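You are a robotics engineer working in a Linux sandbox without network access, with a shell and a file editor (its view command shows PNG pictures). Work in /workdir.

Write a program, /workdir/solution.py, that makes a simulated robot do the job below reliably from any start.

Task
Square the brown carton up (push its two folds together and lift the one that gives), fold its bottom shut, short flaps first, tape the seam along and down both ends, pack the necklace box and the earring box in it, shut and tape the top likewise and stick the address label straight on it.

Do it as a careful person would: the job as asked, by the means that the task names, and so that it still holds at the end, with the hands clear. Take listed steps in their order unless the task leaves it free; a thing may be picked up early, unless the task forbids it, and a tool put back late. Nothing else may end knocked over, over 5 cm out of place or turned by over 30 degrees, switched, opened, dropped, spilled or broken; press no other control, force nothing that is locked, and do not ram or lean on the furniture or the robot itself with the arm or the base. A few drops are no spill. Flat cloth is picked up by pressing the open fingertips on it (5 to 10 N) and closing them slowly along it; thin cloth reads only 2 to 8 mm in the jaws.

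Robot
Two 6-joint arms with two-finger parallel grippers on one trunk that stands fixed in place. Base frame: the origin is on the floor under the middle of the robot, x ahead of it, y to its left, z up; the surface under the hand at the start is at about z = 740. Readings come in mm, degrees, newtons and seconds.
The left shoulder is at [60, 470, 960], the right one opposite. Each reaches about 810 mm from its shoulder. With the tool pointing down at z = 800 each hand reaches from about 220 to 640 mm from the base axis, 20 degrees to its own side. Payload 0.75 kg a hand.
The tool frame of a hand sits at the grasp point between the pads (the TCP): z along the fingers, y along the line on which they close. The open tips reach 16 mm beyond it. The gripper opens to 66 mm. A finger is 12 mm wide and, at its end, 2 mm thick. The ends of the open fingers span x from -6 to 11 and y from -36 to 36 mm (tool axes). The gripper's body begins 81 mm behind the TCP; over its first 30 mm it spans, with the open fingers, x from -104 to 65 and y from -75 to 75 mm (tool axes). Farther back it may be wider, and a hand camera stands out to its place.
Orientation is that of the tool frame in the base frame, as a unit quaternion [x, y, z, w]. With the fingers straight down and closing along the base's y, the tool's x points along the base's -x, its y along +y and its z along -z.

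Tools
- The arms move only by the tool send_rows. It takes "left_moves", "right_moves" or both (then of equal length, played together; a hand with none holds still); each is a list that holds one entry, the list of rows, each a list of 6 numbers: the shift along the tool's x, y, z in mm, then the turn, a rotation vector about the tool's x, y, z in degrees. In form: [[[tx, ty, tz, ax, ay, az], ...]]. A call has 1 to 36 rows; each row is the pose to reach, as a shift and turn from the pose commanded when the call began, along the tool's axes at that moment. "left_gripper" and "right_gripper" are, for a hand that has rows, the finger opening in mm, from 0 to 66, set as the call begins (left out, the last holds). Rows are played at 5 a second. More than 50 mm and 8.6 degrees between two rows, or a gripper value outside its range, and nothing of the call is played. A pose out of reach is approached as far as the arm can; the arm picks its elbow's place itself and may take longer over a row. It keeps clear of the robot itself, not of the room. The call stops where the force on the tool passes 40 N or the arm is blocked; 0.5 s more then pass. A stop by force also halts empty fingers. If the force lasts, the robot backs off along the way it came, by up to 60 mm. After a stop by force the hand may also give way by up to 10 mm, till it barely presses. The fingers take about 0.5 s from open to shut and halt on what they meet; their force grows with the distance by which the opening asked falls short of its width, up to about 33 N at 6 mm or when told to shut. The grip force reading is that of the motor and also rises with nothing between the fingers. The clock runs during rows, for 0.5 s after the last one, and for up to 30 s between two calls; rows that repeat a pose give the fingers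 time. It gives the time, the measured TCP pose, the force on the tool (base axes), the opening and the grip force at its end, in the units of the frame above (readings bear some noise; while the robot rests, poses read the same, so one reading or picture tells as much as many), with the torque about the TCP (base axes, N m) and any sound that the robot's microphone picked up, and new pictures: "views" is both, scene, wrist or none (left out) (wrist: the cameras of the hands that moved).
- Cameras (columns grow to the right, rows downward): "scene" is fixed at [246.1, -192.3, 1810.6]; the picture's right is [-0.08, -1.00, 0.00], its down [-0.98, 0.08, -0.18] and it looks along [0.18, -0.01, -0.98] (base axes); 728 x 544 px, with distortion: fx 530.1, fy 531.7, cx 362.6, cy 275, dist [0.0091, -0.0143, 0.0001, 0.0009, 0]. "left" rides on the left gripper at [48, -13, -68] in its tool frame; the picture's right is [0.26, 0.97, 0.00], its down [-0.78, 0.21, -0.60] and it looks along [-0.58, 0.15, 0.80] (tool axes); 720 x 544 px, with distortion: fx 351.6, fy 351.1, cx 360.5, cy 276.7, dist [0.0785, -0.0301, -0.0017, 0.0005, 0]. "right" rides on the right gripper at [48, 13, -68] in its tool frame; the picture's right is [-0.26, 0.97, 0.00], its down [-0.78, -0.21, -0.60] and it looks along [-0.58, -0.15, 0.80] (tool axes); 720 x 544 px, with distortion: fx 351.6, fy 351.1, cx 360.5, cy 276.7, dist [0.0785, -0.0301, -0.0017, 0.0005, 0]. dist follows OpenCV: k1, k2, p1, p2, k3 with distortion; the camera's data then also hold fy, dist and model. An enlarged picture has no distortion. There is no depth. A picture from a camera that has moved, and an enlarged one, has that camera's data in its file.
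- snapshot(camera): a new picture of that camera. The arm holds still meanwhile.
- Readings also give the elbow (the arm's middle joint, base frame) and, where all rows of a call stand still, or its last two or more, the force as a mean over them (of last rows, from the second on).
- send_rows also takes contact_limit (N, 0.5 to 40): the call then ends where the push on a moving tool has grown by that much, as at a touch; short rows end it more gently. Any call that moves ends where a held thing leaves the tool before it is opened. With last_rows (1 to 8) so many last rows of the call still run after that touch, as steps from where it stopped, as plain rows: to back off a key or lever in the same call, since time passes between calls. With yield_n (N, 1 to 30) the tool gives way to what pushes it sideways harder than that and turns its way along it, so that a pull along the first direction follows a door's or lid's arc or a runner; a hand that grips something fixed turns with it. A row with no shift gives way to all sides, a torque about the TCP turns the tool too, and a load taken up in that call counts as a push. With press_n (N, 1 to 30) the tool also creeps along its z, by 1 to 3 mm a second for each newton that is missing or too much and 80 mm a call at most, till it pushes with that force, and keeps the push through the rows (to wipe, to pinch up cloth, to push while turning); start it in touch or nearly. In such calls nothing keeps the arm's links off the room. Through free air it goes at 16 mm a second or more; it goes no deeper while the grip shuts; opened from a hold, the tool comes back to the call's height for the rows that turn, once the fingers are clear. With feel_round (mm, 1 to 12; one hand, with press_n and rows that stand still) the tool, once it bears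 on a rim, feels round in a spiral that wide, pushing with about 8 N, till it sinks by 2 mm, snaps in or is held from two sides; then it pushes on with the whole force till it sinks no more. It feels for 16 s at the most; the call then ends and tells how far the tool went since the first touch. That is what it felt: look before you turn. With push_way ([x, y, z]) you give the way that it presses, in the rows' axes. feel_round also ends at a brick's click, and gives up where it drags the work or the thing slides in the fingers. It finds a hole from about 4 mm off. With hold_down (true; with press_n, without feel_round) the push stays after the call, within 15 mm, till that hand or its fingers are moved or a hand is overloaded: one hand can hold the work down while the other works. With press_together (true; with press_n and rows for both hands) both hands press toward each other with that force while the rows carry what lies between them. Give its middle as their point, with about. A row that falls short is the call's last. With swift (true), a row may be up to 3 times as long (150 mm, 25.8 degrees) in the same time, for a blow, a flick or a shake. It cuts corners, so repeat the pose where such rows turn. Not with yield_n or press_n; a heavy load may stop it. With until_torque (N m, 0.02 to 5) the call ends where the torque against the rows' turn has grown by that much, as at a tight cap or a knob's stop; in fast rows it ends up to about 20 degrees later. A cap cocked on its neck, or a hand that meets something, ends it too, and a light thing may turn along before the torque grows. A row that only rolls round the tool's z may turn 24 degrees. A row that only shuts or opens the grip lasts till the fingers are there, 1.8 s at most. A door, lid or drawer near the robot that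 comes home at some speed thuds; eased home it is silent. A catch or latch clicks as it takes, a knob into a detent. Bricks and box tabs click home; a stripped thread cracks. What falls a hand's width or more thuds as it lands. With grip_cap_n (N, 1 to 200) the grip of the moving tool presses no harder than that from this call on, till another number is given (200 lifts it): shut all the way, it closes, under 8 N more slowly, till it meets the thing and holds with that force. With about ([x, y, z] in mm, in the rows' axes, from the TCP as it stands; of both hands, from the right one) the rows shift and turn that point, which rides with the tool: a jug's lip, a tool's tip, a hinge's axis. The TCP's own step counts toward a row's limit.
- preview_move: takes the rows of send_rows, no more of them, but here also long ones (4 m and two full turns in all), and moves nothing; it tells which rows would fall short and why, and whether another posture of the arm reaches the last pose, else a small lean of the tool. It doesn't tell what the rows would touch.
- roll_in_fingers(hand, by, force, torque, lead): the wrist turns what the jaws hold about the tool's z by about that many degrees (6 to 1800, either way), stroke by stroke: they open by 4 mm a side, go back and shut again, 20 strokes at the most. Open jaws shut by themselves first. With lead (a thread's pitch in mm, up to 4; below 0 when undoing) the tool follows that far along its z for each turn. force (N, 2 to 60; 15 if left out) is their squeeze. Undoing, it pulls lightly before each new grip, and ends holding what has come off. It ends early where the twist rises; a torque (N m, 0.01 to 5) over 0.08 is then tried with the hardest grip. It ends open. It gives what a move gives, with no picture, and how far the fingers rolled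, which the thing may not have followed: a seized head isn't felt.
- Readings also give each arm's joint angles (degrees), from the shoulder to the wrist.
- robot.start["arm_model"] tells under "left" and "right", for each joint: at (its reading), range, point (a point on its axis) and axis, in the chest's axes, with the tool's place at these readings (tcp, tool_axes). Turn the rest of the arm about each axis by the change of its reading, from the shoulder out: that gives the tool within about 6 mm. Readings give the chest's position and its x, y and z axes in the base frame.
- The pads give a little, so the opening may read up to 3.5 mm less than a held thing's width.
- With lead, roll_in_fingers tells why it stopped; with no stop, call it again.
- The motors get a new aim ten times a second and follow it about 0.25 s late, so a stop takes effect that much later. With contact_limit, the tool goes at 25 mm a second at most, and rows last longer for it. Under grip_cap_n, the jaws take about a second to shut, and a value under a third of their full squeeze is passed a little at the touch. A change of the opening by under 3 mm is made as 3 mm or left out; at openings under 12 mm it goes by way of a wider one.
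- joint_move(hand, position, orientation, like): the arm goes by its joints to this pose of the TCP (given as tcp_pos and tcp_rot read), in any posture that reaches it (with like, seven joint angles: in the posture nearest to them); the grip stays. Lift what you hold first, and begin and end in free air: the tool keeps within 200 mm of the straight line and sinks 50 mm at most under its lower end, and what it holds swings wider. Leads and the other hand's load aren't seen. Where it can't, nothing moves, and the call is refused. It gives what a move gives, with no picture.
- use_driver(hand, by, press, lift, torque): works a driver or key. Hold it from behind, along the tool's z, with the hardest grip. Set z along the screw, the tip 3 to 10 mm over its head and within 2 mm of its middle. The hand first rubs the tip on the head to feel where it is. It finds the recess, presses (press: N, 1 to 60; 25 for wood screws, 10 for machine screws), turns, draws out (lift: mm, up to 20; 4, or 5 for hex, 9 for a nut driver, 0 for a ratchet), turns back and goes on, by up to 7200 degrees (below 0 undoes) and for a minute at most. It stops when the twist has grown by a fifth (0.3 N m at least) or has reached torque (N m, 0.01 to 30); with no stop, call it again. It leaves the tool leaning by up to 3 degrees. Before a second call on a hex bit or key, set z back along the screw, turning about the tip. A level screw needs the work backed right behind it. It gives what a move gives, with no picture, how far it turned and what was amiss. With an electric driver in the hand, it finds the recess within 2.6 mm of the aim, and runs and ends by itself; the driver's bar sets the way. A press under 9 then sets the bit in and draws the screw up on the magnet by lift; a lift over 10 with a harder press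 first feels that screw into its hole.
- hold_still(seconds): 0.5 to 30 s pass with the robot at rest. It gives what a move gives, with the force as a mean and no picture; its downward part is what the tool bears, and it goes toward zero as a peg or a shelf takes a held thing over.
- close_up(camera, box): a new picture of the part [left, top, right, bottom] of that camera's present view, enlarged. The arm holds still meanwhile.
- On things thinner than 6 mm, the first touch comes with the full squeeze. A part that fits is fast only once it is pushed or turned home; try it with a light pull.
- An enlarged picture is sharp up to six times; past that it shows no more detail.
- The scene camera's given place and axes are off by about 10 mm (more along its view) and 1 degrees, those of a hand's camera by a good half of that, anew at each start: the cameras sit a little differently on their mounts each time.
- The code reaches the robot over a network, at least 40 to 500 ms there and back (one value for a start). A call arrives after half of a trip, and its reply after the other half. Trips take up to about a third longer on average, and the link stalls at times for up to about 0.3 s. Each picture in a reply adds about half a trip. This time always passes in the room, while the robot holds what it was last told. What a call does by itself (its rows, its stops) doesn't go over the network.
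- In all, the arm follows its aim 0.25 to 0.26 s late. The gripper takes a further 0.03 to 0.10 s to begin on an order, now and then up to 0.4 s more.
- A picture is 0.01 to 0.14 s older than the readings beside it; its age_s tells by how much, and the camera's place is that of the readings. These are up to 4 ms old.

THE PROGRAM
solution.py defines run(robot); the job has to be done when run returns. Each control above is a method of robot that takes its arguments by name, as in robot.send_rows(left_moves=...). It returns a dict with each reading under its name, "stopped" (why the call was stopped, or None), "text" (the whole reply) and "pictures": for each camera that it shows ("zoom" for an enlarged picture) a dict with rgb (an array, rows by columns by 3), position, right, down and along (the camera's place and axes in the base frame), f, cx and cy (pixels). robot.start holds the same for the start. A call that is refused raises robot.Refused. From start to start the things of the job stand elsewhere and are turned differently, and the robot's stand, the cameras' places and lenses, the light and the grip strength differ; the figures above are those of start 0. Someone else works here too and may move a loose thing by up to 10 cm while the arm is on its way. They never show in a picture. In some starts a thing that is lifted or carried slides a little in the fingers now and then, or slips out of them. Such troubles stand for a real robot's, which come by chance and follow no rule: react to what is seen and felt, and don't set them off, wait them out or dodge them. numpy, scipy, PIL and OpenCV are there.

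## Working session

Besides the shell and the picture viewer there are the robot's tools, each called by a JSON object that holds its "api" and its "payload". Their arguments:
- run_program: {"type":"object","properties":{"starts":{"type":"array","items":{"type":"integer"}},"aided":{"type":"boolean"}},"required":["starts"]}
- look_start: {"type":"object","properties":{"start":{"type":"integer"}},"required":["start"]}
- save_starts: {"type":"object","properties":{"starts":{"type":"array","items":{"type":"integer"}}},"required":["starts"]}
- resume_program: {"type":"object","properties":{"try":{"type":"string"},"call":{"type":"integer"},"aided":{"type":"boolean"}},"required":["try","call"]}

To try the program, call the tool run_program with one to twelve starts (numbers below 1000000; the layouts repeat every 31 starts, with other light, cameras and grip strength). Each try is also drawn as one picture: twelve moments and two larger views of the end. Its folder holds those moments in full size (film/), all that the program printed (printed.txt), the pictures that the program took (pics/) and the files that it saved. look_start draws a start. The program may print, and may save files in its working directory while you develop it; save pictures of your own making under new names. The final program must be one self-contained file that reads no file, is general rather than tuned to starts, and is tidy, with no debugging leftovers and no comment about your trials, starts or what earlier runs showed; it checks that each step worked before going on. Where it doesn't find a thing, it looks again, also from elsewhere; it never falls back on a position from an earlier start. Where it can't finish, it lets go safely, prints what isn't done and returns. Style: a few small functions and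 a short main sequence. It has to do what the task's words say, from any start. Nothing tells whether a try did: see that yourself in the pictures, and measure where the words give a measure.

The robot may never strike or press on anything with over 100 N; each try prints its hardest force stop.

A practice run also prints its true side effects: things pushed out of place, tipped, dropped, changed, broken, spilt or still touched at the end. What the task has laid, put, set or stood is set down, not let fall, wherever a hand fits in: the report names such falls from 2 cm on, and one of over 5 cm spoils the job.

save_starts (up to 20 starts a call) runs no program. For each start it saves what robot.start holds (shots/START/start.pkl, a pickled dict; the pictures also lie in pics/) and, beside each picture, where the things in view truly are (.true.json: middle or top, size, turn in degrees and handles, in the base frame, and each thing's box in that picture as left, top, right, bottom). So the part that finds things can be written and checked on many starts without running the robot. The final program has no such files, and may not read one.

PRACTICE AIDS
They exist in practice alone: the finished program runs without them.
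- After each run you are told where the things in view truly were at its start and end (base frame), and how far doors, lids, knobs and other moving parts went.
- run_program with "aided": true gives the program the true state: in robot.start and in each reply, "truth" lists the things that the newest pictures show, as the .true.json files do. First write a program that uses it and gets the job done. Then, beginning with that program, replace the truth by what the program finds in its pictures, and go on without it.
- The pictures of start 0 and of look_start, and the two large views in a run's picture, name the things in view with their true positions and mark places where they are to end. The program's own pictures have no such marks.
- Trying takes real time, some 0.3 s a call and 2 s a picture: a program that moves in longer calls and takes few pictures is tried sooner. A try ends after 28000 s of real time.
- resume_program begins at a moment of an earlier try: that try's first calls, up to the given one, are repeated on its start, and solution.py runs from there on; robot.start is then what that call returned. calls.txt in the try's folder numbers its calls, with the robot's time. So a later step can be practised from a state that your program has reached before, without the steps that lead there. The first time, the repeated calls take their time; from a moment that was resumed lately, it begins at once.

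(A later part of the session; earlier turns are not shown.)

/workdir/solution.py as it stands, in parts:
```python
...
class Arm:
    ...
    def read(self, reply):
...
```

View /workdir/pics/a.png

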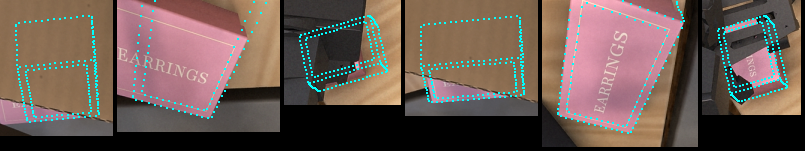

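```bash
cd /workdir; ./mks; cat > /tmp/unused.py <<'EOF'
import ast,re
s=open('/workdir/solution.py').read(); t=ast.parse(s)
names=[n.name for n in ast.walk(t) if isinstance(n,(ast.FunctionDef,ast.ClassDef))]
for n in t.body:
    if isinstance(n,ast.Assign):
        names+=[x.id for tg in n.targets for x in ast.walk(tg) if isinstance(x,ast.Name)]
    if isinstance(n,(ast.Import,ast.ImportFrom)): names+=[(a.asname or a.name) for a in n.names]
print('unused:',[n for n in set(names) if len(re.findall(r'\b'+n+r'\b',s))<2])
print(len(s.split('\n')),'lines; longest',max(map(len,s.split('\n'))))
print([l for l in s.split('\n') if 'print(' in l or 'open(' in l.replace('_open(','')])
EOF
python3 /tmp/unused.py; python3 -m pyflakes solution.py 2>&1 | head; timeout 560 python3 dev/dry.py 2>&1 | tail -35 | cut -c1-150
```

```text
unused: []
2570 lines; longest 154
["            print(f'Trying again: {trouble}.')", '            print(f\'Stopped: {trouble}. Not done: {", ".join(what for what, _ in STEPS[done:])}.\')', "    print('The carton is packed, taped and labelled.')"]
python3.13: No module named pyflakes
     low {} hits {'peel_label.l.label ': 0, 'lay_label.l.carton': -1} draw [(26, (-60, 75, 90))] room [30, -25, 1, 30]
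14 sq [ 465. -180.  -90.] b [395. -85. -50.] top [395. -40. -50.] t [410. -90. -86.]  staged 1 12s 
     low {} hits {'peel_label.l.label ': -4, 'lay_label.l.carton': -2} draw [(27, (-150, 90, 90))] room [15, 30, -1]
15 sq [ 465. -190.  -90.] b [395. -85. -50.] top [395. -40. -50.] t [410. -90. -86.]  staged 1 12s 
     low {} hits {'peel_label.l.label ': -4, 'lay_label.l.carton': -1} draw [] room [26, 10, 30]
16 sq [ 465. -200.  -80.] b [395. -85. -50.] top [395. -60. -50.] t [410. -90. -86.]  staged 1 14s 
     low {'peeling_plan.l': -24} hits {'peel_label.l.label ': 0, 'lay_label.l.carton': -2} draw [] room [30, 22, 30]
17 sq [ 465. -200.  -80.] b [395. -85. -50.] top [395. -40. -50.] t [ 410. -105.  -86.]  staged 2 13s 
     low {} hits {'peel_label.l.label ': 0, 'lay_label.l.carton': -2} draw [] room [28, 30, 23, 14]
18 sq [ 465. -280.  -90.] b [395. -85. -50.] top [395. -40. -50.] t [410. -90. -86.]  staged 1 11s 
     low {} hits {'peel_label.l.label ': -4, 'lay_label.l.carton': -1} draw [] room [30, 16, 30]
19 sq [ 465. -190.  -90.] b [395. -85. -50.] top [395. -40. -50.] t [410. -90. -86.]  staged 2 13s 
     low {} hits {'peel_label.l.label ': -4, 'lay_label.l.carton': -2} draw [(26, (0, 75, 90))] room [30, -15, 6, 30]
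20 sq [ 465. -200.  -80.] b [395. -85. -50.] top [395. -60. -50.] t [410. -90. -86.]  staged 2 14s 
     low {'peeling_plan.l': -9} hits {'peel_label.l.label ': 0, 'lay_label.l.carton': -1} draw [] room [30, 30, 18, 30]
22 sq [ 465. -190.  -90.] b [395. -85. -50.] top [395. -40. -50.] t [410. -90. -86.]  staged 1 11s 
     low {} hits {'peel_label.l.label ': 0, 'lay_label.l.carton': -1} draw [] room [30, 30, 6]
21 sq [ 390. -360.  -90.] b [ 385. -125.  -50.] top [ 365. -110.  -50.] t [ 410. -210.  -86.]  staged 1 30s 
     low {'drag_flat.l': -8, 'move_by_flap.r': -8, 'clasp.l': -7, 'peeling_plan.l': -9} hits {'roll_on_wall.r.mate': 1, 'move.l.label ': 0, 'move.l.TA
23 sq [ 465. -290.  -90.] b [395. -85. -50.] top [395. -50. -50.] t [ 410. -120.  -86.]  staged 2 12s 
     low {} hits {'peel_label.l.label ': -4, 'lay_label.l.carton': -2} draw [] room [30, 8, 11, 30]
24 sq [ 450. -200.  -90.] b [395. -85. -50.] top [395. -40. -50.] t [410. -90. -86.]  staged 0 12s 
     low {} hits {'peel_label.l.label ': 0, 'lay_label.l.carton': 0} draw [] room [7, 30]
25 sq [ 450. -290.  -90.] b [395. -85. -50.] top [395. -40. -50.] t [410. -90. -86.]  staged 1 13s 
     low {} hits {'peel_label.l.label ': -4, 'lay_label.l.carton': -2} draw [] room [30, 9, 30]
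27 sq [ 425. -141.  -83.] b [395. -85. -50.] top [395. -40. -50.] t [410. -90. -86.]  staged 1 11s 
     low {} hits {'peel_label.l.label ': 0, 'lay_label.l.carton': -1} draw [] room [30, 7, 30]
26 sq [ 465. -280.  -90.] b [395. -85. -50.] top [395. -60. -50.] t [410. -90. -86.]  staged 2 16s 
     low {} hits {'peel_label.l.label ': -4, 'lay_label.l.carton': 0} draw [(26, (-30, 75, 90))] room [30, -11, 4, 30]
28 sq [ 450. -200.  -90.] b [395. -85. -50.] top [395. -40. -50.] t [410. -90. -86.]  staged 2 13s 
     low {} hits {'peel_label.l.label ': -1, 'lay_label.l.carton': 0} draw [] room [30, 30, 27, 30]
29 sq [ 465. -190.  -90.] b [395. -85. -50.] top [395. -40. -50.] t [410. -90. -86.]  staged 1 12s 
     low {} hits {'peel_label.l.label ': -4, 'lay_label.l.carton': -2} draw [] room [7, 19, 30]
30 sq [ 436. -195.  -80.] b [395. -85. -50.] top [395. -40. -50.] t [410. -90. -86.]  staged 1 13s 
     low {} hits {'peel_label.l.label ': -4, 'lay_label.l.carton': -2} draw [] room [5, 11, 30]
```

```bash
cd /workdir; ./mks; cp solution.py sol_109.py; cp -r src src_109
```

```text
(no output)
```

{"api": "run_program", "payload": {"starts": [105,106,107,108,109,110,111,112,113,114,115,116]}}

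```text
start 105: the program ran to its end; ended at 1539 s after 801 calls; force stops 0; side effects: none; picture: runs/109_start105/film.png
truly, at the start (base frame, mm): brown carton middle [502.0, -131.0, 742.0], turned -117.0 degrees; necklace box middle [397.0, 148.0, 755.0], turned 123.0 degrees; brown carton inside top [462.0, -111.0, 818.0], turned -117.0 degrees; earring box middle [541.0, 213.0, 757.0], turned -92.0 degrees; address label middle [605.0, 92.0, 815.0], turned -96.0 degrees; brown carton back bottom flap middle [356.0, -225.0, 751.0], turned to 0.0 degrees (shut 90.0, open 0.0); brown carton front bottom flap middle [423.0, -91.0, 742.0], turned to 0.0 degrees (shut 90.0, open 0.0); brown carton left bottom flap middle [440.0, -66.0, 748.0], turned to 0.0 degrees (shut 90.0, open 0.0); brown carton back wall middle [435.0, -265.0, 751.0], turned to 178.0 degrees (shut 90.0, open 0.0); brown carton left wall middle [516.0, -104.0, 748.0], turned to 2.0 degrees (shut 90.0, open 0.0); label feeder middle [643.0, 88.0, 777.0], turned -96.0 degrees; brown carton back top flap middle [514.0, -305.0, 751.0], turned to 0.0 degrees (shut 90.0, open 0.0); brown carton left top flap middle [592.0, -143.0, 748.0], turned to 0.0 degrees (shut 90.0, open 0.0); brown carton front top flap middle [582.0, -171.0, 742.0], turned to 0.0 degrees (shut 90.0, open 0.0); duster middle [436.0, 452.0, 760.0], its own corners [[422.0, 471.0, 741.0], [385.0, 380.0, 746.0], [490.0, 390.0, 741.0], [492.0, 562.0, 741.0]], 18% lying open
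truly, at the end (base frame, mm): brown carton middle [470.0, 9.0, 792.0], turned -50.0 degrees; address label middle [441.0, -15.0, 845.0], turned -141.0 degrees
truly, parts that move: brown carton back bottom flap turns from 90 (shut) to 0 (open) degrees: 0 at the start, -3.4 to 90.6 on the way, 90 at the end; brown carton front bottom flap turns from 90 (shut) to 0 (open) degrees: 0 at the start, -2.3 to 90.4 on the way, 90 at the end; brown carton left bottom flap turns from 90 (shut) to 0 (open) degrees: 0 at the start, 0 to 172 on the way, 89.7 at the end; brown carton back wall turns from 90 (shut) to 0 (open) degrees: 178 at the start, 45 to 178 on the way, 92.2 at the end; brown carton left wall turns from 90 (shut) to 0 (open) degrees: 2 at the start, 2 to 135 on the way, 87.8 at the end; brown carton back top flap turns from 90 (shut) to 0 (open) degrees: 0 at the start, -37.5 to 90.4 on the way, 90.3 at the end; brown carton left top flap turns from 90 (shut) to 0 (open) degrees: 0 at the start, 0 to 157.3 on the way, 95.4 at the end; brown carton front top flap turns from 90 (shut) to 0 (open) degrees: 0 at the start, -36.4 to 90.5 on the way, 90.4 at the end
The carton is packed, taped and labelled.

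start 106: the program ran to its end; ended at 1573 s after 818 calls; force stops 0; side effects: none; picture: runs/109_start106/film.png
truly, at the start (base frame, mm): brown carton middle [427.0, -158.0, 742.0], turned -87.0 degrees; necklace box middle [468.0, 36.0, 755.0], turned 142.0 degrees; brown carton inside top [382.0, -160.0, 818.0], turned -87.0 degrees; earring box middle [361.0, 168.0, 757.0], turned 55.0 degrees; address label middle [573.0, 146.0, 815.0], turned -88.0 degrees; brown carton back bottom flap middle [345.0, -312.0, 751.0], turned to 0.0 degrees (shut 90.0, open 0.0); brown carton front bottom flap middle [338.0, -162.0, 742.0], turned to 0.0 degrees (shut 90.0, open 0.0); brown carton left bottom flap middle [340.0, -132.0, 748.0], turned to 0.0 degrees (shut 90.0, open 0.0); brown carton back wall middle [434.0, -308.0, 751.0], turned to 178.0 degrees (shut 90.0, open 0.0); brown carton left wall middle [425.0, -128.0, 748.0], turned to 2.0 degrees (shut 90.0, open 0.0); label feeder middle [611.0, 147.0, 777.0], turned -88.0 degrees; brown carton back top flap middle [523.0, -303.0, 751.0], turned to 0.0 degrees (shut 90.0, open 0.0); brown carton left top flap middle [510.0, -124.0, 748.0], turned to 0.0 degrees (shut 90.0, open 0.0); brown carton front top flap middle [515.0, -154.0, 742.0], turned to 0.0 degrees (shut 90.0, open 0.0); duster middle [436.0, 402.0, 760.0], its own corners [[422.0, 421.0, 741.0], [384.0, 330.0, 746.0], [490.0, 341.0, 741.0], [491.0, 512.0, 741.0]], 18% lying open
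truly, at the end (base frame, mm): brown carton middle [475.0, 3.0, 792.0], turned -53.0 degrees; address label middle [445.0, -20.0, 845.0], turned -142.0 degrees
truly, parts that move: brown carton back bottom flap turns from 90 (shut) to 0 (open) degrees: 0 at the start, -3 to 90.4 on the way, 90 at the end; brown carton front bottom flap turns from 90 (shut) to 0 (open) degrees: 0 at the start, -2.3 to 90.4 on the way, 90 at the end; brown carton left bottom flap turns from 90 (shut) to 0 (open) degrees: 0 at the start, 0 to 156.9 on the way, 89.7 at the end; brown carton back wall turns from 90 (shut) to 0 (open) degrees: 178 at the start, 45 to 178 on the way, 91.9 at the end; brown carton left wall turns from 90 (shut) to 0 (open) degrees: 2 at the start, 2 to 135 on the way, 88.1 at the end; brown carton back top flap turns from 90 (shut) to 0 (open) degrees: 0 at the start, -35.9 to 90.4 on the way, 90.3 at the end; brown carton left top flap turns from 90 (shut) to 0 (open) degrees: 0 at the start, 0 to 158.1 on the way, 97.6 at the end; brown carton front top flap turns from 90 (shut) to 0 (open) degrees: 0 at the start, -40.5 to 90.6 on the way, 90.5 at the end
The carton is packed, taped and labelled.

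start 107: the program ran to its end; ended at 1674 s after 846 calls; force stops 0; side effects: none; picture: runs/109_start107/film.png
truly, at the start (base frame, mm): brown carton middle [458.0, -38.0, 742.0], turned -120.0 degrees; necklace box middle [335.0, 193.0, 755.0], turned 54.0 degrees; brown carton inside top [419.0, -16.0, 818.0], turned -120.0 degrees; earring box middle [455.0, 223.0, 757.0], turned -102.0 degrees; address label middle [552.0, 175.0, 815.0], turned -69.0 degrees; brown carton back bottom flap middle [306.0, -124.0, 751.0], turned to 0.0 degrees (shut 90.0, open 0.0); brown carton front bottom flap middle [380.0, 6.0, 742.0], turned to 0.0 degrees (shut 90.0, open 0.0); brown carton left bottom flap middle [399.0, 30.0, 748.0], turned to 0.0 degrees (shut 90.0, open 0.0); brown carton back wall middle [383.0, -168.0, 751.0], turned to 178.0 degrees (shut 90.0, open 0.0); brown carton left wall middle [473.0, -12.0, 748.0], turned to 2.0 degrees (shut 90.0, open 0.0); brown carton back top flap middle [460.0, -212.0, 751.0], turned to 0.0 degrees (shut 90.0, open 0.0); brown carton front top flap middle [535.0, -82.0, 742.0], turned to 0.0 degrees (shut 90.0, open 0.0); brown carton left top flap middle [546.0, -54.0, 748.0], turned to 0.0 degrees (shut 90.0, open 0.0); label feeder middle [588.0, 189.0, 777.0], turned -69.0 degrees; duster middle [386.0, 452.0, 760.0], its own corners [[372.0, 471.0, 741.0], [335.0, 380.0, 746.0], [440.0, 390.0, 741.0], [442.0, 562.0, 741.0]], 18% lying open; silver dip jar middle [435.0, 600.0, 770.0], turned -90.0 degrees
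truly, at the end (base frame, mm): brown carton middle [460.0, 12.0, 792.0], turned -49.0 degrees; address label middle [427.0, -13.0, 845.0], turned -139.0 degrees
truly, parts that move: brown carton back bottom flap turns from 90 (shut) to 0 (open) degrees: 0 at the start, -4 to 90.6 on the way, 90 at the end; brown carton front bottom flap turns from 90 (shut) to 0 (open) degrees: 0 at the start, -2.1 to 90.5 on the way, 90 at the end; brown carton left bottom flap turns from 90 (shut) to 0 (open) degrees: 0 at the start, 0 to 161.7 on the way, 89.7 at the end; brown carton back wall turns from 90 (shut) to 0 (open) degrees: 178 at the start, 45 to 178 on the way, 92.2 at the end; brown carton left wall turns from 90 (shut) to 0 (open) degrees: 2 at the start, 2 to 135 on the way, 87.8 at the end; brown carton back top flap turns from 90 (shut) to 0 (open) degrees: 0 at the start, -38.9 to 90.4 on the way, 90.3 at the end; brown carton front top flap turns from 90 (shut) to 0 (open) degrees: 0 at the start, -40.1 to 90.5 on the way, 90.5 at the end; brown carton left top flap turns from 90 (shut) to 0 (open) degrees: 0 at the start, 0 to 159 on the way, 96.5 at the end
The carton is packed, taped and labelled.

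start 108: the program ran to its end; ended at 1589 s after 791 calls; force stops 0; side effects: none; picture: runs/109_start108/film.png
truly, at the start (base frame, mm): brown carton middle [401.0, -67.0, 742.0], turned -97.0 degrees; necklace box middle [377.0, 185.0, 755.0], turned -130.0 degrees; brown carton inside top [357.0, -62.0, 818.0], turned -97.0 degrees; earring box middle [332.0, 294.0, 757.0], turned 110.0 degrees; address label middle [520.0, 235.0, 815.0], turned -89.0 degrees; brown carton left bottom flap middle [321.0, -27.0, 748.0], turned to 0.0 degrees (shut 90.0, open 0.0); brown carton front bottom flap middle [313.0, -56.0, 742.0], turned to 0.0 degrees (shut 90.0, open 0.0); brown carton left wall middle [405.0, -37.0, 748.0], turned to 2.0 degrees (shut 90.0, open 0.0); label feeder middle [558.0, 235.0, 777.0], turned -89.0 degrees; brown carton back bottom flap middle [294.0, -205.0, 751.0], turned to 0.0 degrees (shut 90.0, open 0.0); brown carton back wall middle [382.0, -216.0, 751.0], turned to 178.0 degrees (shut 90.0, open 0.0); brown carton left top flap middle [489.0, -48.0, 748.0], turned to 0.0 degrees (shut 90.0, open 0.0); brown carton front top flap middle [489.0, -79.0, 742.0], turned to 0.0 degrees (shut 90.0, open 0.0); brown carton back top flap middle [470.0, -227.0, 751.0], turned to 0.0 degrees (shut 90.0, open 0.0); duster middle [336.0, 502.0, 760.0], its own corners [[322.0, 521.0, 741.0], [285.0, 430.0, 746.0], [390.0, 440.0, 741.0], [392.0, 612.0, 741.0]], 18% lying open; carton leaflet middle [730.0, -86.0, 873.0], turned -97.0 degrees
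truly, at the end (base frame, mm): brown carton middle [449.0, -5.0, 792.0], turned -54.0 degrees; address label middle [419.0, -27.0, 845.0], turned -144.0 degrees
truly, parts that move: brown carton left bottom flap turns from 90 (shut) to 0 (open) degrees: 0 at the start, 0 to 159.7 on the way, 89.7 at the end; brown carton front bottom flap turns from 90 (shut) to 0 (open) degrees: 0 at the start, -2.2 to 90.5 on the way, 90 at the end; brown carton left wall turns from 90 (shut) to 0 (open) degrees: 2 at the start, 2 to 135 on the way, 87.9 at the end; brown carton back bottom flap turns from 90 (shut) to 0 (open) degrees: 0 at the start, -3.4 to 90.5 on the way, 90 at the end; brown carton back wall turns from 90 (shut) to 0 (open) degrees: 178 at the start, 45 to 178 on the way, 92.1 at the end; brown carton left top flap turns from 90 (shut) to 0 (open) degrees: 0 at the start, 0 to 159.2 on the way, 96.6 at the end; brown carton front top flap turns from 90 (shut) to 0 (open) degrees: 0 at the start, -40 to 90.5 on the way, 90.5 at the end; brown carton back top flap turns from 90 (shut) to 0 (open) degrees: 0 at the start, -35.9 to 90.4 on the way, 90.3 at the end
The carton is packed, taped and labelled.

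start 109: the program ran to its end; ended at 2003 s after 835 calls; force stops 0; side effects: none; picture: runs/109_start109/film.png
truly, at the start (base frame, mm): brown carton middle [406.0, -79.0, 742.0], turned -67.0 degrees; necklace box middle [359.0, 101.0, 755.0], turned 90.0 degrees; brown carton inside top [365.0, -96.0, 818.0], turned -67.0 degrees; earring box middle [500.0, 202.0, 757.0], turned -149.0 degrees; address label middle [607.0, 109.0, 815.0], turned -55.0 degrees; brown carton left bottom flap middle [316.0, -85.0, 748.0], turned to 0.0 degrees (shut 90.0, open 0.0); brown carton front bottom flap middle [324.0, -114.0, 742.0], turned to 0.0 degrees (shut 90.0, open 0.0); brown carton left wall middle [394.0, -51.0, 748.0], turned to 2.0 degrees (shut 90.0, open 0.0); brown carton back bottom flap middle [383.0, -251.0, 751.0], turned to 0.0 degrees (shut 90.0, open 0.0); brown carton back wall middle [465.0, -216.0, 751.0], turned to 178.0 degrees (shut 90.0, open 0.0); brown carton left top flap middle [472.0, -17.0, 748.0], turned to 0.0 degrees (shut 90.0, open 0.0); brown carton front top flap middle [487.0, -43.0, 742.0], turned to 0.0 degrees (shut 90.0, open 0.0); brown carton back top flap middle [546.0, -181.0, 751.0], turned to 0.0 degrees (shut 90.0, open 0.0); label feeder middle [638.0, 131.0, 777.0], turned -55.0 degrees; duster middle [436.0, 502.0, 760.0], its own corners [[422.0, 521.0, 741.0], [385.0, 430.0, 746.0], [490.0, 440.0, 741.0], [492.0, 612.0, 741.0]], 18% lying open; red tape gun middle [542.0, -409.0, 769.0], turned -12.0 degrees
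truly, at the end (base frame, mm): brown carton middle [470.0, -52.0, 792.0], turned -53.0 degrees; address label middle [439.0, -76.0, 845.0], turned -143.0 degrees
truly, parts that move: brown carton left bottom flap turns from 90 (shut) to 0 (open) degrees: 0 at the start, 0 to 161.5 on the way, 89.7 at the end; brown carton front bottom flap turns from 90 (shut) to 0 (open) degrees: 0 at the start, -2.2 to 90.6 on the way, 90 at the end; brown carton left wall turns from 90 (shut) to 0 (open) degrees: 2 at the start, 2 to 135 on the way, 88.1 at the end; brown carton back bottom flap turns from 90 (shut) to 0 (open) degrees: 0 at the start, -3.8 to 90.6 on the way, 90 at the end; brown carton back wall turns from 90 (shut) to 0 (open) degrees: 178 at the start, 45 to 178 on the way, 91.9 at the end; brown carton left top flap turns from 90 (shut) to 0 (open) degrees: 0 at the start, 0 to 172 on the way, 93.2 at the end; brown carton front top flap turns from 90 (shut) to 0 (open) degrees: 0 at the start, -35.6 to 90.4 on the way, 90.3 at the end; brown carton back top flap turns from 90 (shut) to 0 (open) degrees: 0 at the start, -39.1 to 90.4 on the way, 90.2 at the end
The carton is packed, taped and labelled.

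start 110: the program ran to its end; ended at 1816 s after 806 calls; force stops 0; side effects: none; picture: runs/109_start110/film.png
truly, at the start (base frame, mm): brown carton middle [387.0, -117.0, 742.0], turned -78.0 degrees; necklace box middle [365.0, 91.0, 755.0], turned -97.0 degrees; brown carton inside top [343.0, -126.0, 818.0], turned -78.0 degrees; earring box middle [361.0, 182.0, 757.0], turned 154.0 degrees; address label middle [528.0, 178.0, 815.0], turned -67.0 degrees; brown carton left bottom flap middle [297.0, -105.0, 748.0], turned to 0.0 degrees (shut 90.0, open 0.0); brown carton front bottom flap middle [300.0, -135.0, 742.0], turned to 0.0 degrees (shut 90.0, open 0.0); brown carton left wall middle [380.0, -87.0, 748.0], turned to 2.0 degrees (shut 90.0, open 0.0); brown carton back bottom flap middle [331.0, -282.0, 751.0], turned to 0.0 degrees (shut 90.0, open 0.0); brown carton back wall middle [418.0, -263.0, 751.0], turned to 178.0 degrees (shut 90.0, open 0.0); label feeder middle [563.0, 193.0, 777.0], turned -67.0 degrees; brown carton left top flap middle [464.0, -69.0, 748.0], turned to 0.0 degrees (shut 90.0, open 0.0); brown carton front top flap middle [474.0, -98.0, 742.0], turned to 0.0 degrees (shut 90.0, open 0.0); brown carton back top flap middle [505.0, -245.0, 751.0], turned to 0.0 degrees (shut 90.0, open 0.0); duster middle [385.0, 452.0, 760.0], its own corners [[372.0, 471.0, 741.0], [334.0, 380.0, 746.0], [440.0, 391.0, 741.0], [441.0, 562.0, 741.0]], 18% lying open
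truly, at the end (base frame, mm): brown carton middle [476.0, 0.0, 792.0], turned -53.0 degrees; address label middle [448.0, -25.0, 845.0], turned -143.0 degrees
truly, parts that move: brown carton left bottom flap turns from 90 (shut) to 0 (open) degrees: 0 at the start, 0 to 156.4 on the way, 89.7 at the end; brown carton front bottom flap turns from 90 (shut) to 0 (open) degrees: 0 at the start, -2.2 to 90.5 on the way, 90 at the end; brown carton left wall turns from 90 (shut) to 0 (open) degrees: 2 at the start, 2 to 135 on the way, 88.5 at the end; brown carton back bottom flap turns from 90 (shut) to 0 (open) degrees: 0 at the start, -3 to 90.6 on the way, 90 at the end; brown carton back wall turns from 90 (shut) to 0 (open) degrees: 178 at the start, 45 to 178 on the way, 91.5 at the end; brown carton left top flap turns from 90 (shut) to 0 (open) degrees: 0 at the start, 0 to 156.7 on the way, 95.1 at the end; brown carton front top flap turns from 90 (shut) to 0 (open) degrees: 0 at the start, -38.5 to 90.5 on the way, 90.5 at the end; brown carton back top flap turns from 90 (shut) to 0 (open) degrees: 0 at the start, -37.8 to 90.4 on the way, 90.3 at the end
The carton is packed, taped and labelled.

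start 111: the program ran to its end; ended at 1619 s after 848 calls; force stops 0; side effects: none; picture: runs/109_start111/film.png
truly, at the start (base frame, mm): brown carton middle [428.0, -113.0, 742.0], turned -77.0 degrees; necklace box middle [367.0, 114.0, 755.0], turned -56.0 degrees; brown carton inside top [385.0, -124.0, 818.0], turned -77.0 degrees; earring box middle [441.0, 235.0, 757.0], turned 74.0 degrees; address label middle [552.0, 115.0, 815.0], turned -76.0 degrees; brown carton back bottom flap middle [377.0, -280.0, 751.0], turned to 0.0 degrees (shut 90.0, open 0.0); brown carton front bottom flap middle [342.0, -134.0, 742.0], turned to 0.0 degrees (shut 90.0, open 0.0); brown carton left bottom flap middle [339.0, -104.0, 748.0], turned to 0.0 degrees (shut 90.0, open 0.0); brown carton back wall middle [463.0, -259.0, 751.0], turned to 178.0 degrees (shut 90.0, open 0.0); brown carton left wall middle [421.0, -84.0, 748.0], turned to 2.0 degrees (shut 90.0, open 0.0); brown carton back top flap middle [550.0, -239.0, 751.0], turned to 0.0 degrees (shut 90.0, open 0.0); brown carton front top flap middle [515.0, -93.0, 742.0], turned to 0.0 degrees (shut 90.0, open 0.0); brown carton left top flap middle [504.0, -64.0, 748.0], turned to 0.0 degrees (shut 90.0, open 0.0); red tape gun middle [496.0, -430.0, 769.0], turned -17.0 degrees; label feeder middle [589.0, 124.0, 777.0], turned -76.0 degrees; duster middle [386.0, 452.0, 760.0], its own corners [[372.0, 471.0, 741.0], [335.0, 380.0, 746.0], [440.0, 390.0, 741.0], [442.0, 562.0, 741.0]], 18% lying open
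truly, at the end (base frame, mm): brown carton middle [456.0, 9.0, 792.0], turned -51.0 degrees; address label middle [426.0, -19.0, 845.0], turned -141.0 degrees
truly, parts that move: brown carton back bottom flap turns from 90 (shut) to 0 (open) degrees: 0 at the start, -3.8 to 90.6 on the way, 90 at the end; brown carton front bottom flap turns from 90 (shut) to 0 (open) degrees: 0 at the start, -2.3 to 90.5 on the way, 90 at the end; brown carton left bottom flap turns from 90 (shut) to 0 (open) degrees: 0 at the start, 0 to 161.4 on the way, 89.7 at the end; brown carton back wall turns from 90 (shut) to 0 (open) degrees: 178 at the start, 45 to 178 on the way, 92.2 at the end; brown carton left wall turns from 90 (shut) to 0 (open) degrees: 2 at the start, 2 to 135 on the way, 87.8 at the end; brown carton back top flap turns from 90 (shut) to 0 (open) degrees: 0 at the start, -36.4 to 90.4 on the way, 90.3 at the end; brown carton front top flap turns from 90 (shut) to 0 (open) degrees: 0 at the start, -35.7 to 90.6 on the way, 90.5 at the end; brown carton left top flap turns from 90 (shut) to 0 (open) degrees: 0 at the start, 0 to 160.7 on the way, 97.7 at the end
Trying again: the necklace box has moved.
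The carton is packed, taped and labelled.

start 112: the program ran to its end; ended at 2016 s after 816 calls; force stops 0; side effects: none; picture: runs/109_start112/film.png
truly, at the start (base frame, mm): brown carton middle [422.0, -102.0, 742.0], turned -84.0 degrees; necklace box middle [368.0, 105.0, 755.0], turned -17.0 degrees; brown carton inside top [378.0, -107.0, 818.0], turned -84.0 degrees; earring box middle [487.0, 103.0, 757.0], turned -18.0 degrees; address label middle [574.0, 158.0, 815.0], turned -79.0 degrees; wax pot middle [325.0, 605.0, 765.0], turned -90.0 degrees; brown carton back wall middle [438.0, -251.0, 751.0], turned to 178.0 degrees (shut 90.0, open 0.0); brown carton back bottom flap middle [350.0, -261.0, 751.0], turned to 0.0 degrees (shut 90.0, open 0.0); polish bottle middle [495.0, 690.0, 781.0], turned -90.0 degrees; brown carton left wall middle [419.0, -72.0, 748.0], turned to 2.0 degrees (shut 90.0, open 0.0); brown carton front bottom flap middle [334.0, -112.0, 742.0], turned to 0.0 degrees (shut 90.0, open 0.0); brown carton left bottom flap middle [335.0, -81.0, 748.0], turned to 0.0 degrees (shut 90.0, open 0.0); brown carton back top flap middle [526.0, -242.0, 751.0], turned to 0.0 degrees (shut 90.0, open 0.0); brown carton front top flap middle [511.0, -93.0, 742.0], turned to 0.0 degrees (shut 90.0, open 0.0); silver dip jar middle [485.0, 600.0, 770.0], turned -90.0 degrees; brown carton left top flap middle [503.0, -63.0, 748.0], turned to 0.0 degrees (shut 90.0, open 0.0)
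truly, at the end (base frame, mm): brown carton middle [442.0, 13.0, 792.0], turned -53.0 degrees; address label middle [402.0, -13.0, 845.0], turned -144.0 degrees
truly, parts that move: brown carton back wall turns from 90 (shut) to 0 (open) degrees: 178 at the start, 45 to 178 on the way, 92.5 at the end; brown carton back bottom flap turns from 90 (shut) to 0 (open) degrees: 0 at the start, -3.4 to 90.6 on the way, 90 at the end; brown carton left wall turns from 90 (shut) to 0 (open) degrees: 2 at the start, 2 to 135 on the way, 87.5 at the end; brown carton front bottom flap turns from 90 (shut) to 0 (open) degrees: 0 at the start, -2.2 to 90.5 on the way, 90 at the end; brown carton left bottom flap turns from 90 (shut) to 0 (open) degrees: 0 at the start, 0 to 160.4 on the way, 89.7 at the end; brown carton back top flap turns from 90 (shut) to 0 (open) degrees: 0 at the start, -39.4 to 90.5 on the way, 90.3 at the end; brown carton front top flap turns from 90 (shut) to 0 (open) degrees: 0 at the start, -38.9 to 90.4 on the way, 90.3 at the end; brown carton left top flap turns from 90 (shut) to 0 (open) degrees: 0 at the start, 0 to 144 on the way, 90.4 at the end
The carton is packed, taped and labelled.

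start 113: the program ran to its end; ended at 1994 s after 817 calls; force stops 0; side effects: none; picture: runs/109_start113/film.png
truly, at the start (base frame, mm): brown carton middle [513.0, -197.0, 742.0], turned -113.0 degrees; necklace box middle [476.0, 27.0, 755.0], turned 25.0 degrees; brown carton inside top [472.0, -179.0, 818.0], turned -113.0 degrees; earring box middle [358.0, 181.0, 757.0], turned -101.0 degrees; address label middle [612.0, 127.0, 815.0], turned -77.0 degrees; brown carton left bottom flap middle [446.0, -136.0, 748.0], turned to 0.0 degrees (shut 90.0, open 0.0); brown carton front bottom flap middle [431.0, -162.0, 742.0], turned to 0.0 degrees (shut 90.0, open 0.0); brown carton back bottom flap middle [373.0, -301.0, 751.0], turned to 0.0 degrees (shut 90.0, open 0.0); label feeder middle [649.0, 135.0, 777.0], turned -77.0 degrees; brown carton left wall middle [525.0, -169.0, 748.0], turned to 2.0 degrees (shut 90.0, open 0.0); brown carton back wall middle [455.0, -335.0, 751.0], turned to 178.0 degrees (shut 90.0, open 0.0); duster middle [436.0, 402.0, 760.0], its own corners [[422.0, 421.0, 741.0], [384.0, 330.0, 746.0], [490.0, 341.0, 741.0], [491.0, 512.0, 741.0]], 18% lying open; brown carton left top flap middle [603.0, -201.0, 748.0], turned to 0.0 degrees (shut 90.0, open 0.0); brown carton front top flap middle [595.0, -231.0, 742.0], turned to 0.0 degrees (shut 90.0, open 0.0); brown carton back top flap middle [537.0, -369.0, 751.0], turned to 0.0 degrees (shut 90.0, open 0.0)
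truly, at the end (base frame, mm): brown carton middle [456.0, 6.0, 792.0], turned -48.0 degrees; address label middle [423.0, -22.0, 845.0], turned -138.0 degrees
truly, parts that move: brown carton left bottom flap turns from 90 (shut) to 0 (open) degrees: 0 at the start, 0 to 151.5 on the way, 89.7 at the end; brown carton front bottom flap turns from 90 (shut) to 0 (open) degrees: 0 at the start, -2.3 to 90.4 on the way, 90 at the end; brown carton back bottom flap turns from 90 (shut) to 0 (open) degrees: 0 at the start, -3.4 to 90.5 on the way, 90 at the end; brown carton left wall turns from 90 (shut) to 0 (open) degrees: 2 at the start, 2 to 135 on the way, 87.8 at the end; brown carton back wall turns from 90 (shut) to 0 (open) degrees: 178 at the start, 45 to 178 on the way, 92.2 at the end; brown carton left top flap turns from 90 (shut) to 0 (open) degrees: 0 at the start, 0 to 144 on the way, 90 at the end; brown carton front top flap turns from 90 (shut) to 0 (open) degrees: 0 at the start, -33.4 to 90.3 on the way, 90.3 at the end; brown carton back top flap turns from 90 (shut) to 0 (open) degrees: 0 at the start, -39.5 to 90.3 on the way, 90.2 at the end
The carton is packed, taped and labelled.

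start 114: the program ran to its end; ended at 2193 s after 925 calls; force stops 0; side effects: none; picture: runs/109_start114/film.png
truly, at the start (base frame, mm): brown carton middle [447.0, -250.0, 742.0], turned -85.0 degrees; necklace box middle [397.0, -26.0, 755.0], turned 73.0 degrees; brown carton inside top [403.0, -254.0, 818.0], turned -85.0 degrees; earring box middle [521.0, 131.0, 757.0], turned 166.0 degrees; address label middle [522.0, -11.0, 815.0], turned -103.0 degrees; brown carton left wall middle [444.0, -220.0, 748.0], turned to 2.0 degrees (shut 90.0, open 0.0); brown carton back wall middle [462.0, -399.0, 751.0], turned to 178.0 degrees (shut 90.0, open 0.0); brown carton front bottom flap middle [359.0, -258.0, 742.0], turned to 0.0 degrees (shut 90.0, open 0.0); brown carton left bottom flap middle [360.0, -228.0, 748.0], turned to 0.0 degrees (shut 90.0, open 0.0); brown carton back bottom flap middle [373.0, -408.0, 751.0], turned to 0.0 degrees (shut 90.0, open 0.0); brown carton front top flap middle [536.0, -242.0, 742.0], turned to 0.0 degrees (shut 90.0, open 0.0); brown carton left top flap middle [529.0, -212.0, 748.0], turned to 0.0 degrees (shut 90.0, open 0.0); brown carton back top flap middle [550.0, -391.0, 751.0], turned to 0.0 degrees (shut 90.0, open 0.0); label feeder middle [559.0, -19.0, 777.0], turned -103.0 degrees; red tape gun middle [542.0, -562.0, 769.0], turned 2.0 degrees; duster middle [436.0, 352.0, 760.0], its own corners [[422.0, 371.0, 741.0], [385.0, 280.0, 746.0], [490.0, 290.0, 741.0], [492.0, 462.0, 741.0]], 18% lying open
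truly, at the end (base frame, mm): brown carton middle [419.0, -70.0, 792.0], turned -53.0 degrees; address label middle [389.0, -93.0, 845.0], turned -143.0 degrees; brown carton back top flap middle [329.0, -142.0, 843.0], turned to 90.3 degrees (shut 90.0, open 0.0); brown carton right top flap middle [399.0, -173.0, 837.0], turned to 92.6 degrees (shut 90.0, open 0.0)
truly, parts that move: brown carton left wall turns from 90 (shut) to 0 (open) degrees: 2 at the start, 2 to 135 on the way, 88.4 at the end; brown carton back wall turns from 90 (shut) to 0 (open) degrees: 178 at the start, 45 to 178 on the way, 91.6 at the end; brown carton front bottom flap turns from 90 (shut) to 0 (open) degrees: 0 at the start, -2.5 to 90.8 on the way, 90 at the end; brown carton left bottom flap turns from 90 (shut) to 0 (open) degrees: 0 at the start, 0 to 164.3 on the way, 89.7 at the end; brown carton back bottom flap turns from 90 (shut) to 0 (open) degrees: 0 at the start, -3.5 to 90.6 on the way, 90 at the end; brown carton front top flap turns from 90 (shut) to 0 (open) degrees: 0 at the start, -36.9 to 90.7 on the way, 90.6 at the end; brown carton left top flap turns from 90 (shut) to 0 (open) degrees: 0 at the start, 0 to 162.8 on the way, 99.1 at the end; brown carton back top flap turns from 90 (shut) to 0 (open) degrees: 0 at the start, -39.6 to 90.5 on the way, 90.3 at the end
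Trying again: the carton does not open.
The carton is packed, taped and labelled.

start 115: the program ran to its end; ended at 1654 s after 777 calls; force stops 0; side effects: none; picture: runs/109_start115/film.png
truly, at the start (base frame, mm): brown carton middle [441.0, -93.0, 742.0], turned -120.0 degrees; necklace box middle [350.0, 136.0, 755.0], turned -107.0 degrees; brown carton inside top [403.0, -70.0, 818.0], turned -120.0 degrees; earring box middle [451.0, 307.0, 757.0], turned 72.0 degrees; address label middle [568.0, 312.0, 815.0], turned -124.0 degrees; label feeder middle [599.0, 291.0, 777.0], turned -124.0 degrees; brown carton back bottom flap middle [289.0, -177.0, 751.0], turned to 0.0 degrees (shut 90.0, open 0.0); brown carton front bottom flap middle [365.0, -48.0, 742.0], turned to 0.0 degrees (shut 90.0, open 0.0); brown carton left bottom flap middle [383.0, -24.0, 748.0], turned to 0.0 degrees (shut 90.0, open 0.0); brown carton back wall middle [365.0, -222.0, 751.0], turned to 178.0 degrees (shut 90.0, open 0.0); brown carton left wall middle [457.0, -67.0, 748.0], turned to 2.0 degrees (shut 90.0, open 0.0); duster middle [386.0, 552.0, 760.0], its own corners [[372.0, 571.0, 741.0], [335.0, 480.0, 746.0], [440.0, 490.0, 741.0], [442.0, 662.0, 741.0]], 18% lying open; brown carton back top flap middle [442.0, -267.0, 751.0], turned to 0.0 degrees (shut 90.0, open 0.0); brown carton left top flap middle [530.0, -110.0, 748.0], turned to 0.0 degrees (shut 90.0, open 0.0); brown carton front top flap middle [518.0, -138.0, 742.0], turned to 0.0 degrees (shut 90.0, open 0.0)
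truly, at the end (base frame, mm): brown carton middle [459.0, 15.0, 792.0], turned -52.0 degrees; address label middle [429.0, -13.0, 846.0], turned -144.0 degrees
truly, parts that move: brown carton back bottom flap turns from 90 (shut) to 0 (open) degrees: 0 at the start, -3.4 to 90.5 on the way, 90 at the end; brown carton front bottom flap turns from 90 (shut) to 0 (open) degrees: 0 at the start, -2.5 to 90.6 on the way, 90 at the end; brown carton left bottom flap turns from 90 (shut) to 0 (open) degrees: 0 at the start, 0 to 159.7 on the way, 89.7 at the end; brown carton back wall turns from 90 (shut) to 0 (open) degrees: 178 at the start, 45 to 178 on the way, 91.8 at the end; brown carton left wall turns from 90 (shut) to 0 (open) degrees: 2 at the start, 2 to 135 on the way, 88.2 at the end; brown carton back top flap turns from 90 (shut) to 0 (open) degrees: 0 at the start, -36.9 to 90.6 on the way, 90.5 at the end; brown carton left top flap turns from 90 (shut) to 0 (open) degrees: 0 at the start, 0 to 143.8 on the way, 91.5 at the end; brown carton front top flap turns from 90 (shut) to 0 (open) degrees: 0 at the start, -39.9 to 90.5 on the way, 90.4 at the end
The carton is packed, taped and labelled.

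start 116: the program ran to its end; ended at 2237 s after 972 calls; force stops 1, the hardest at 40 N; side effects: none; picture: runs/109_start116/film.png
truly, at the start (base frame, mm): brown carton middle [507.0, -187.0, 742.0], turned -67.0 degrees; necklace box middle [412.0, 1.0, 755.0], turned -97.0 degrees; brown carton inside top [466.0, -204.0, 818.0], turned -67.0 degrees; earring box middle [360.0, 125.0, 757.0], turned 144.0 degrees; address label middle [542.0, 64.0, 815.0], turned -92.0 degrees; brown carton left bottom flap middle [417.0, -192.0, 748.0], turned to 0.0 degrees (shut 90.0, open 0.0); brown carton front bottom flap middle [425.0, -221.0, 742.0], turned to 0.0 degrees (shut 90.0, open 0.0); brown carton left wall middle [495.0, -159.0, 748.0], turned to 2.0 degrees (shut 90.0, open 0.0); brown carton back bottom flap middle [483.0, -359.0, 751.0], turned to 0.0 degrees (shut 90.0, open 0.0); brown carton back wall middle [565.0, -325.0, 751.0], turned to 178.0 degrees (shut 90.0, open 0.0); brown carton right bottom flap middle [498.0, -386.0, 744.0], turned to -0.0 degrees (shut 90.0, open 0.0); brown carton left top flap middle [574.0, -126.0, 748.0], turned to 0.0 degrees (shut 90.0, open 0.0); brown carton front top flap middle [589.0, -153.0, 742.0], turned to 0.0 degrees (shut 90.0, open 0.0); brown carton right wall middle [576.0, -353.0, 744.0], turned to 2.0 degrees (shut 90.0, open 0.0); brown carton back top flap middle [647.0, -291.0, 751.0], turned to 0.0 degrees (shut 90.0, open 0.0); brown carton right top flap middle [655.0, -320.0, 744.0], turned to -0.0 degrees (shut 90.0, open 0.0)
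truly, at the end (base frame, mm): brown carton middle [333.0, -129.0, 866.0], turned -49.0 degrees; necklace box middle [316.0, 194.0, 755.0], turned 180.0 degrees; earring box middle [412.0, 211.0, 757.0], turned 45.0 degrees; address label middle [542.0, 64.0, 815.0], turned -92.0 degrees; brown carton front bottom flap middle [356.0, -109.0, 940.0], turned to 53.4 degrees (shut 90.0, open 0.0); brown carton right bottom flap middle [440.0, -132.0, 908.0], turned to 97.6 degrees (shut 90.0, open 0.0); brown carton back bottom flap middle [430.0, -53.0, 940.0], turned to 53.4 degrees (shut 90.0, open 0.0); brown carton right wall middle [464.0, -162.0, 866.0], turned to 87.4 degrees (shut 90.0, open 0.0)
truly, parts that move: brown carton left bottom flap turns from 90 (shut) to 0 (open) degrees: 0 at the start, 0 to 160.1 on the way, 96.9 at the end; brown carton front bottom flap turns from 90 (shut) to 0 (open) degrees: 0 at the start, -2.3 to 90.5 on the way, 53.4 at the end; brown carton left wall turns from 90 (shut) to 0 (open) degrees: 2 at the start, 2 to 135 on the way, 87.4 at the end; brown carton back bottom flap turns from 90 (shut) to 0 (open) degrees: 0 at the start, -4.7 to 90.6 on the way, 53.4 at the end; brown carton back wall turns from 90 (shut) to 0 (open) degrees: 178 at the start, 45 to 178 on the way, 92.6 at the end; brown carton right bottom flap turns from 90 (shut) to 0 (open) degrees: -0 at the start, -0 to 160.8 on the way, 97.6 at the end; brown carton left top flap turns from 90 (shut) to 0 (open) degrees: 0 at the start, 0 to 0 on the way, -0 at the end; brown carton front top flap turns from 90 (shut) to 0 (open) degrees: 0 at the start, -0.4 to 2.8 on the way, 1.1 at the end
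Trying again: stopped in row 4 (right hand): the force on the tool passed its limit at 40 N (the readings are from after the stop).
Trying again: the tape does not hold the flaps.
Trying again: the tape does not hold the flaps.
Trying again: the tape does not hold the flaps.
Trying again: the tape does not hold the flaps.
Stopped: the tape does not hold the flaps. Not done: fold and tape the bottom, turn the carton over, pack the two boxes, fold and tape the top, put the tape gun back, stick the label on.
```

```bash
cd /workdir; cat dev/sheet.py; python3 dev/sheet.py 109 s1 105 106 107 108 109 110; python3 dev/sheet.py 109 s2 111 112 113 114 115; ls runs/109_start116 runs/109_start116/film; grep -n -i -E "force|stop|left the tool" runs/109_start116/calls.txt | head; wc -l runs/109_start116/calls.txt; head -5 runs/109_start116/calls.txt | cut -c1-300
```

```text
import sys,glob,cv2,json,numpy as np
def pics(d): return sorted(glob.glob(d+'/pics/*.png'),key=lambda f:(int(f.split('/')[-1].split('_')[0]),f))
kind=lambda f:f.split('_')[-1][:-4]
def cell(f,crop=None,size=(200,190),gain=1.25):
    im=cv2.imread(f); h,w=im.shape[:2]
    if crop: im=im[int(h*crop[1]):int(h*crop[3]),int(w*crop[0]):int(w*crop[2])]
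    return cv2.convertScaleAbs(cv2.resize(im,size,interpolation=cv2.INTER_AREA),alpha=gain)
def scene_crop(f,c=(410,-60,850),r=190):
    j=json.load(open(f[:-4]+'.json')); im=cv2.imread(f); d=np.array(c)-j['position']; z=d@j['along']
    u,v,s=j['cx']+j['f']*(d@j['right'])/z,j['cy']+j['f']*(d@j['down'])/z,j['f']*r/z
    return cv2.convertScaleAbs(cv2.resize(cv2.getRectSubPix(im,(int(2*s),int(2*s)),(u,v)),(190,190)),alpha=1.2)
def row(d):
    P=pics(d); K=[kind(f) for f in P]
    checks=[i for i in range(len(P)-4) if K[i:i+5]==['scene','left','right','right','left']]
    ref=np.array(json.load(open([f for f,k in zip(P,K) if k=='scene'][0][:-4]+'.json'))['position']); high=lambda f:np.linalg.norm(np.array(json.load(open(f[:-4]+'.json'))['position'])-ref)<5
    z=lambda i:json.load(open(P[i+3][:-4]+'.json'))['position'][2]
    bottom=[i for i in checks if z(i)>z(checks[0])-30][-1]; top=checks[-1]
    best=None
    for i in range(bottom,top):
        if K[i]=='zoom' and high(P[i]):
            hsv=cv2.cvtColor(cv2.imread(P[i]),cv2.COLOR_BGR2HSV); h,w=hsv.shape[:2]; hsv=hsv[h//4:-h//4,w//4:-w//4]
            teal=((abs(hsv[...,0]-90.)<15)&(hsv[...,1]>70)).mean(); pink=((hsv[...,0]>150)&(hsv[...,1]>35)&(hsv[...,2]>70)).mean()
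            if best is None or min(teal,pink)>best[0]: best=(min(teal,pink),i)
    last=[f for f,k in zip(P,K) if k=='zoom' and high(f)][-2]
    c=(.2,.05,.8,.7)
    ims=[scene_crop(P[bottom],(400,-90,920)),cell(P[bottom+3],c),cell(P[bottom+4],c),cell(P[best[1]]),scene_crop(P[top],(400,-40,845)),cell(P[top+3],c),cell(P[top+4],c),cell(last)]
    out=np.hstack(ims); cv2.putText(out,d.split('start')[-1],(4,18),0,.7,(0,255,255),2); return out
run=sys.argv[1]; ds=[f'/workdir/runs/{run}_start{s}' for s in sys.argv[3:]]
cv2.imwrite(f'/workdir/pics/{sys.argv[2]}.png',np.vstack([row(d) for d in ds]))
runs/109_start116:
calls.txt
film
film.png
pics
printed.txt
solution.py

runs/109_start116/film:
00_0s.png
01_82s.png
02_165s.png
03_286s.png
04_575s.png
05_748s.png
06_932s.png
07_1204s.png
08_1524s.png
09_1753s.png
10_1952s.png
11_2237s.png
972 runs/109_start116/calls.txt
1 0.8 s joint_move
2 1.6 s joint_move
3 6.0 s send_rows
4 10.4 s send_rows
5 12.0 s hold_still
```

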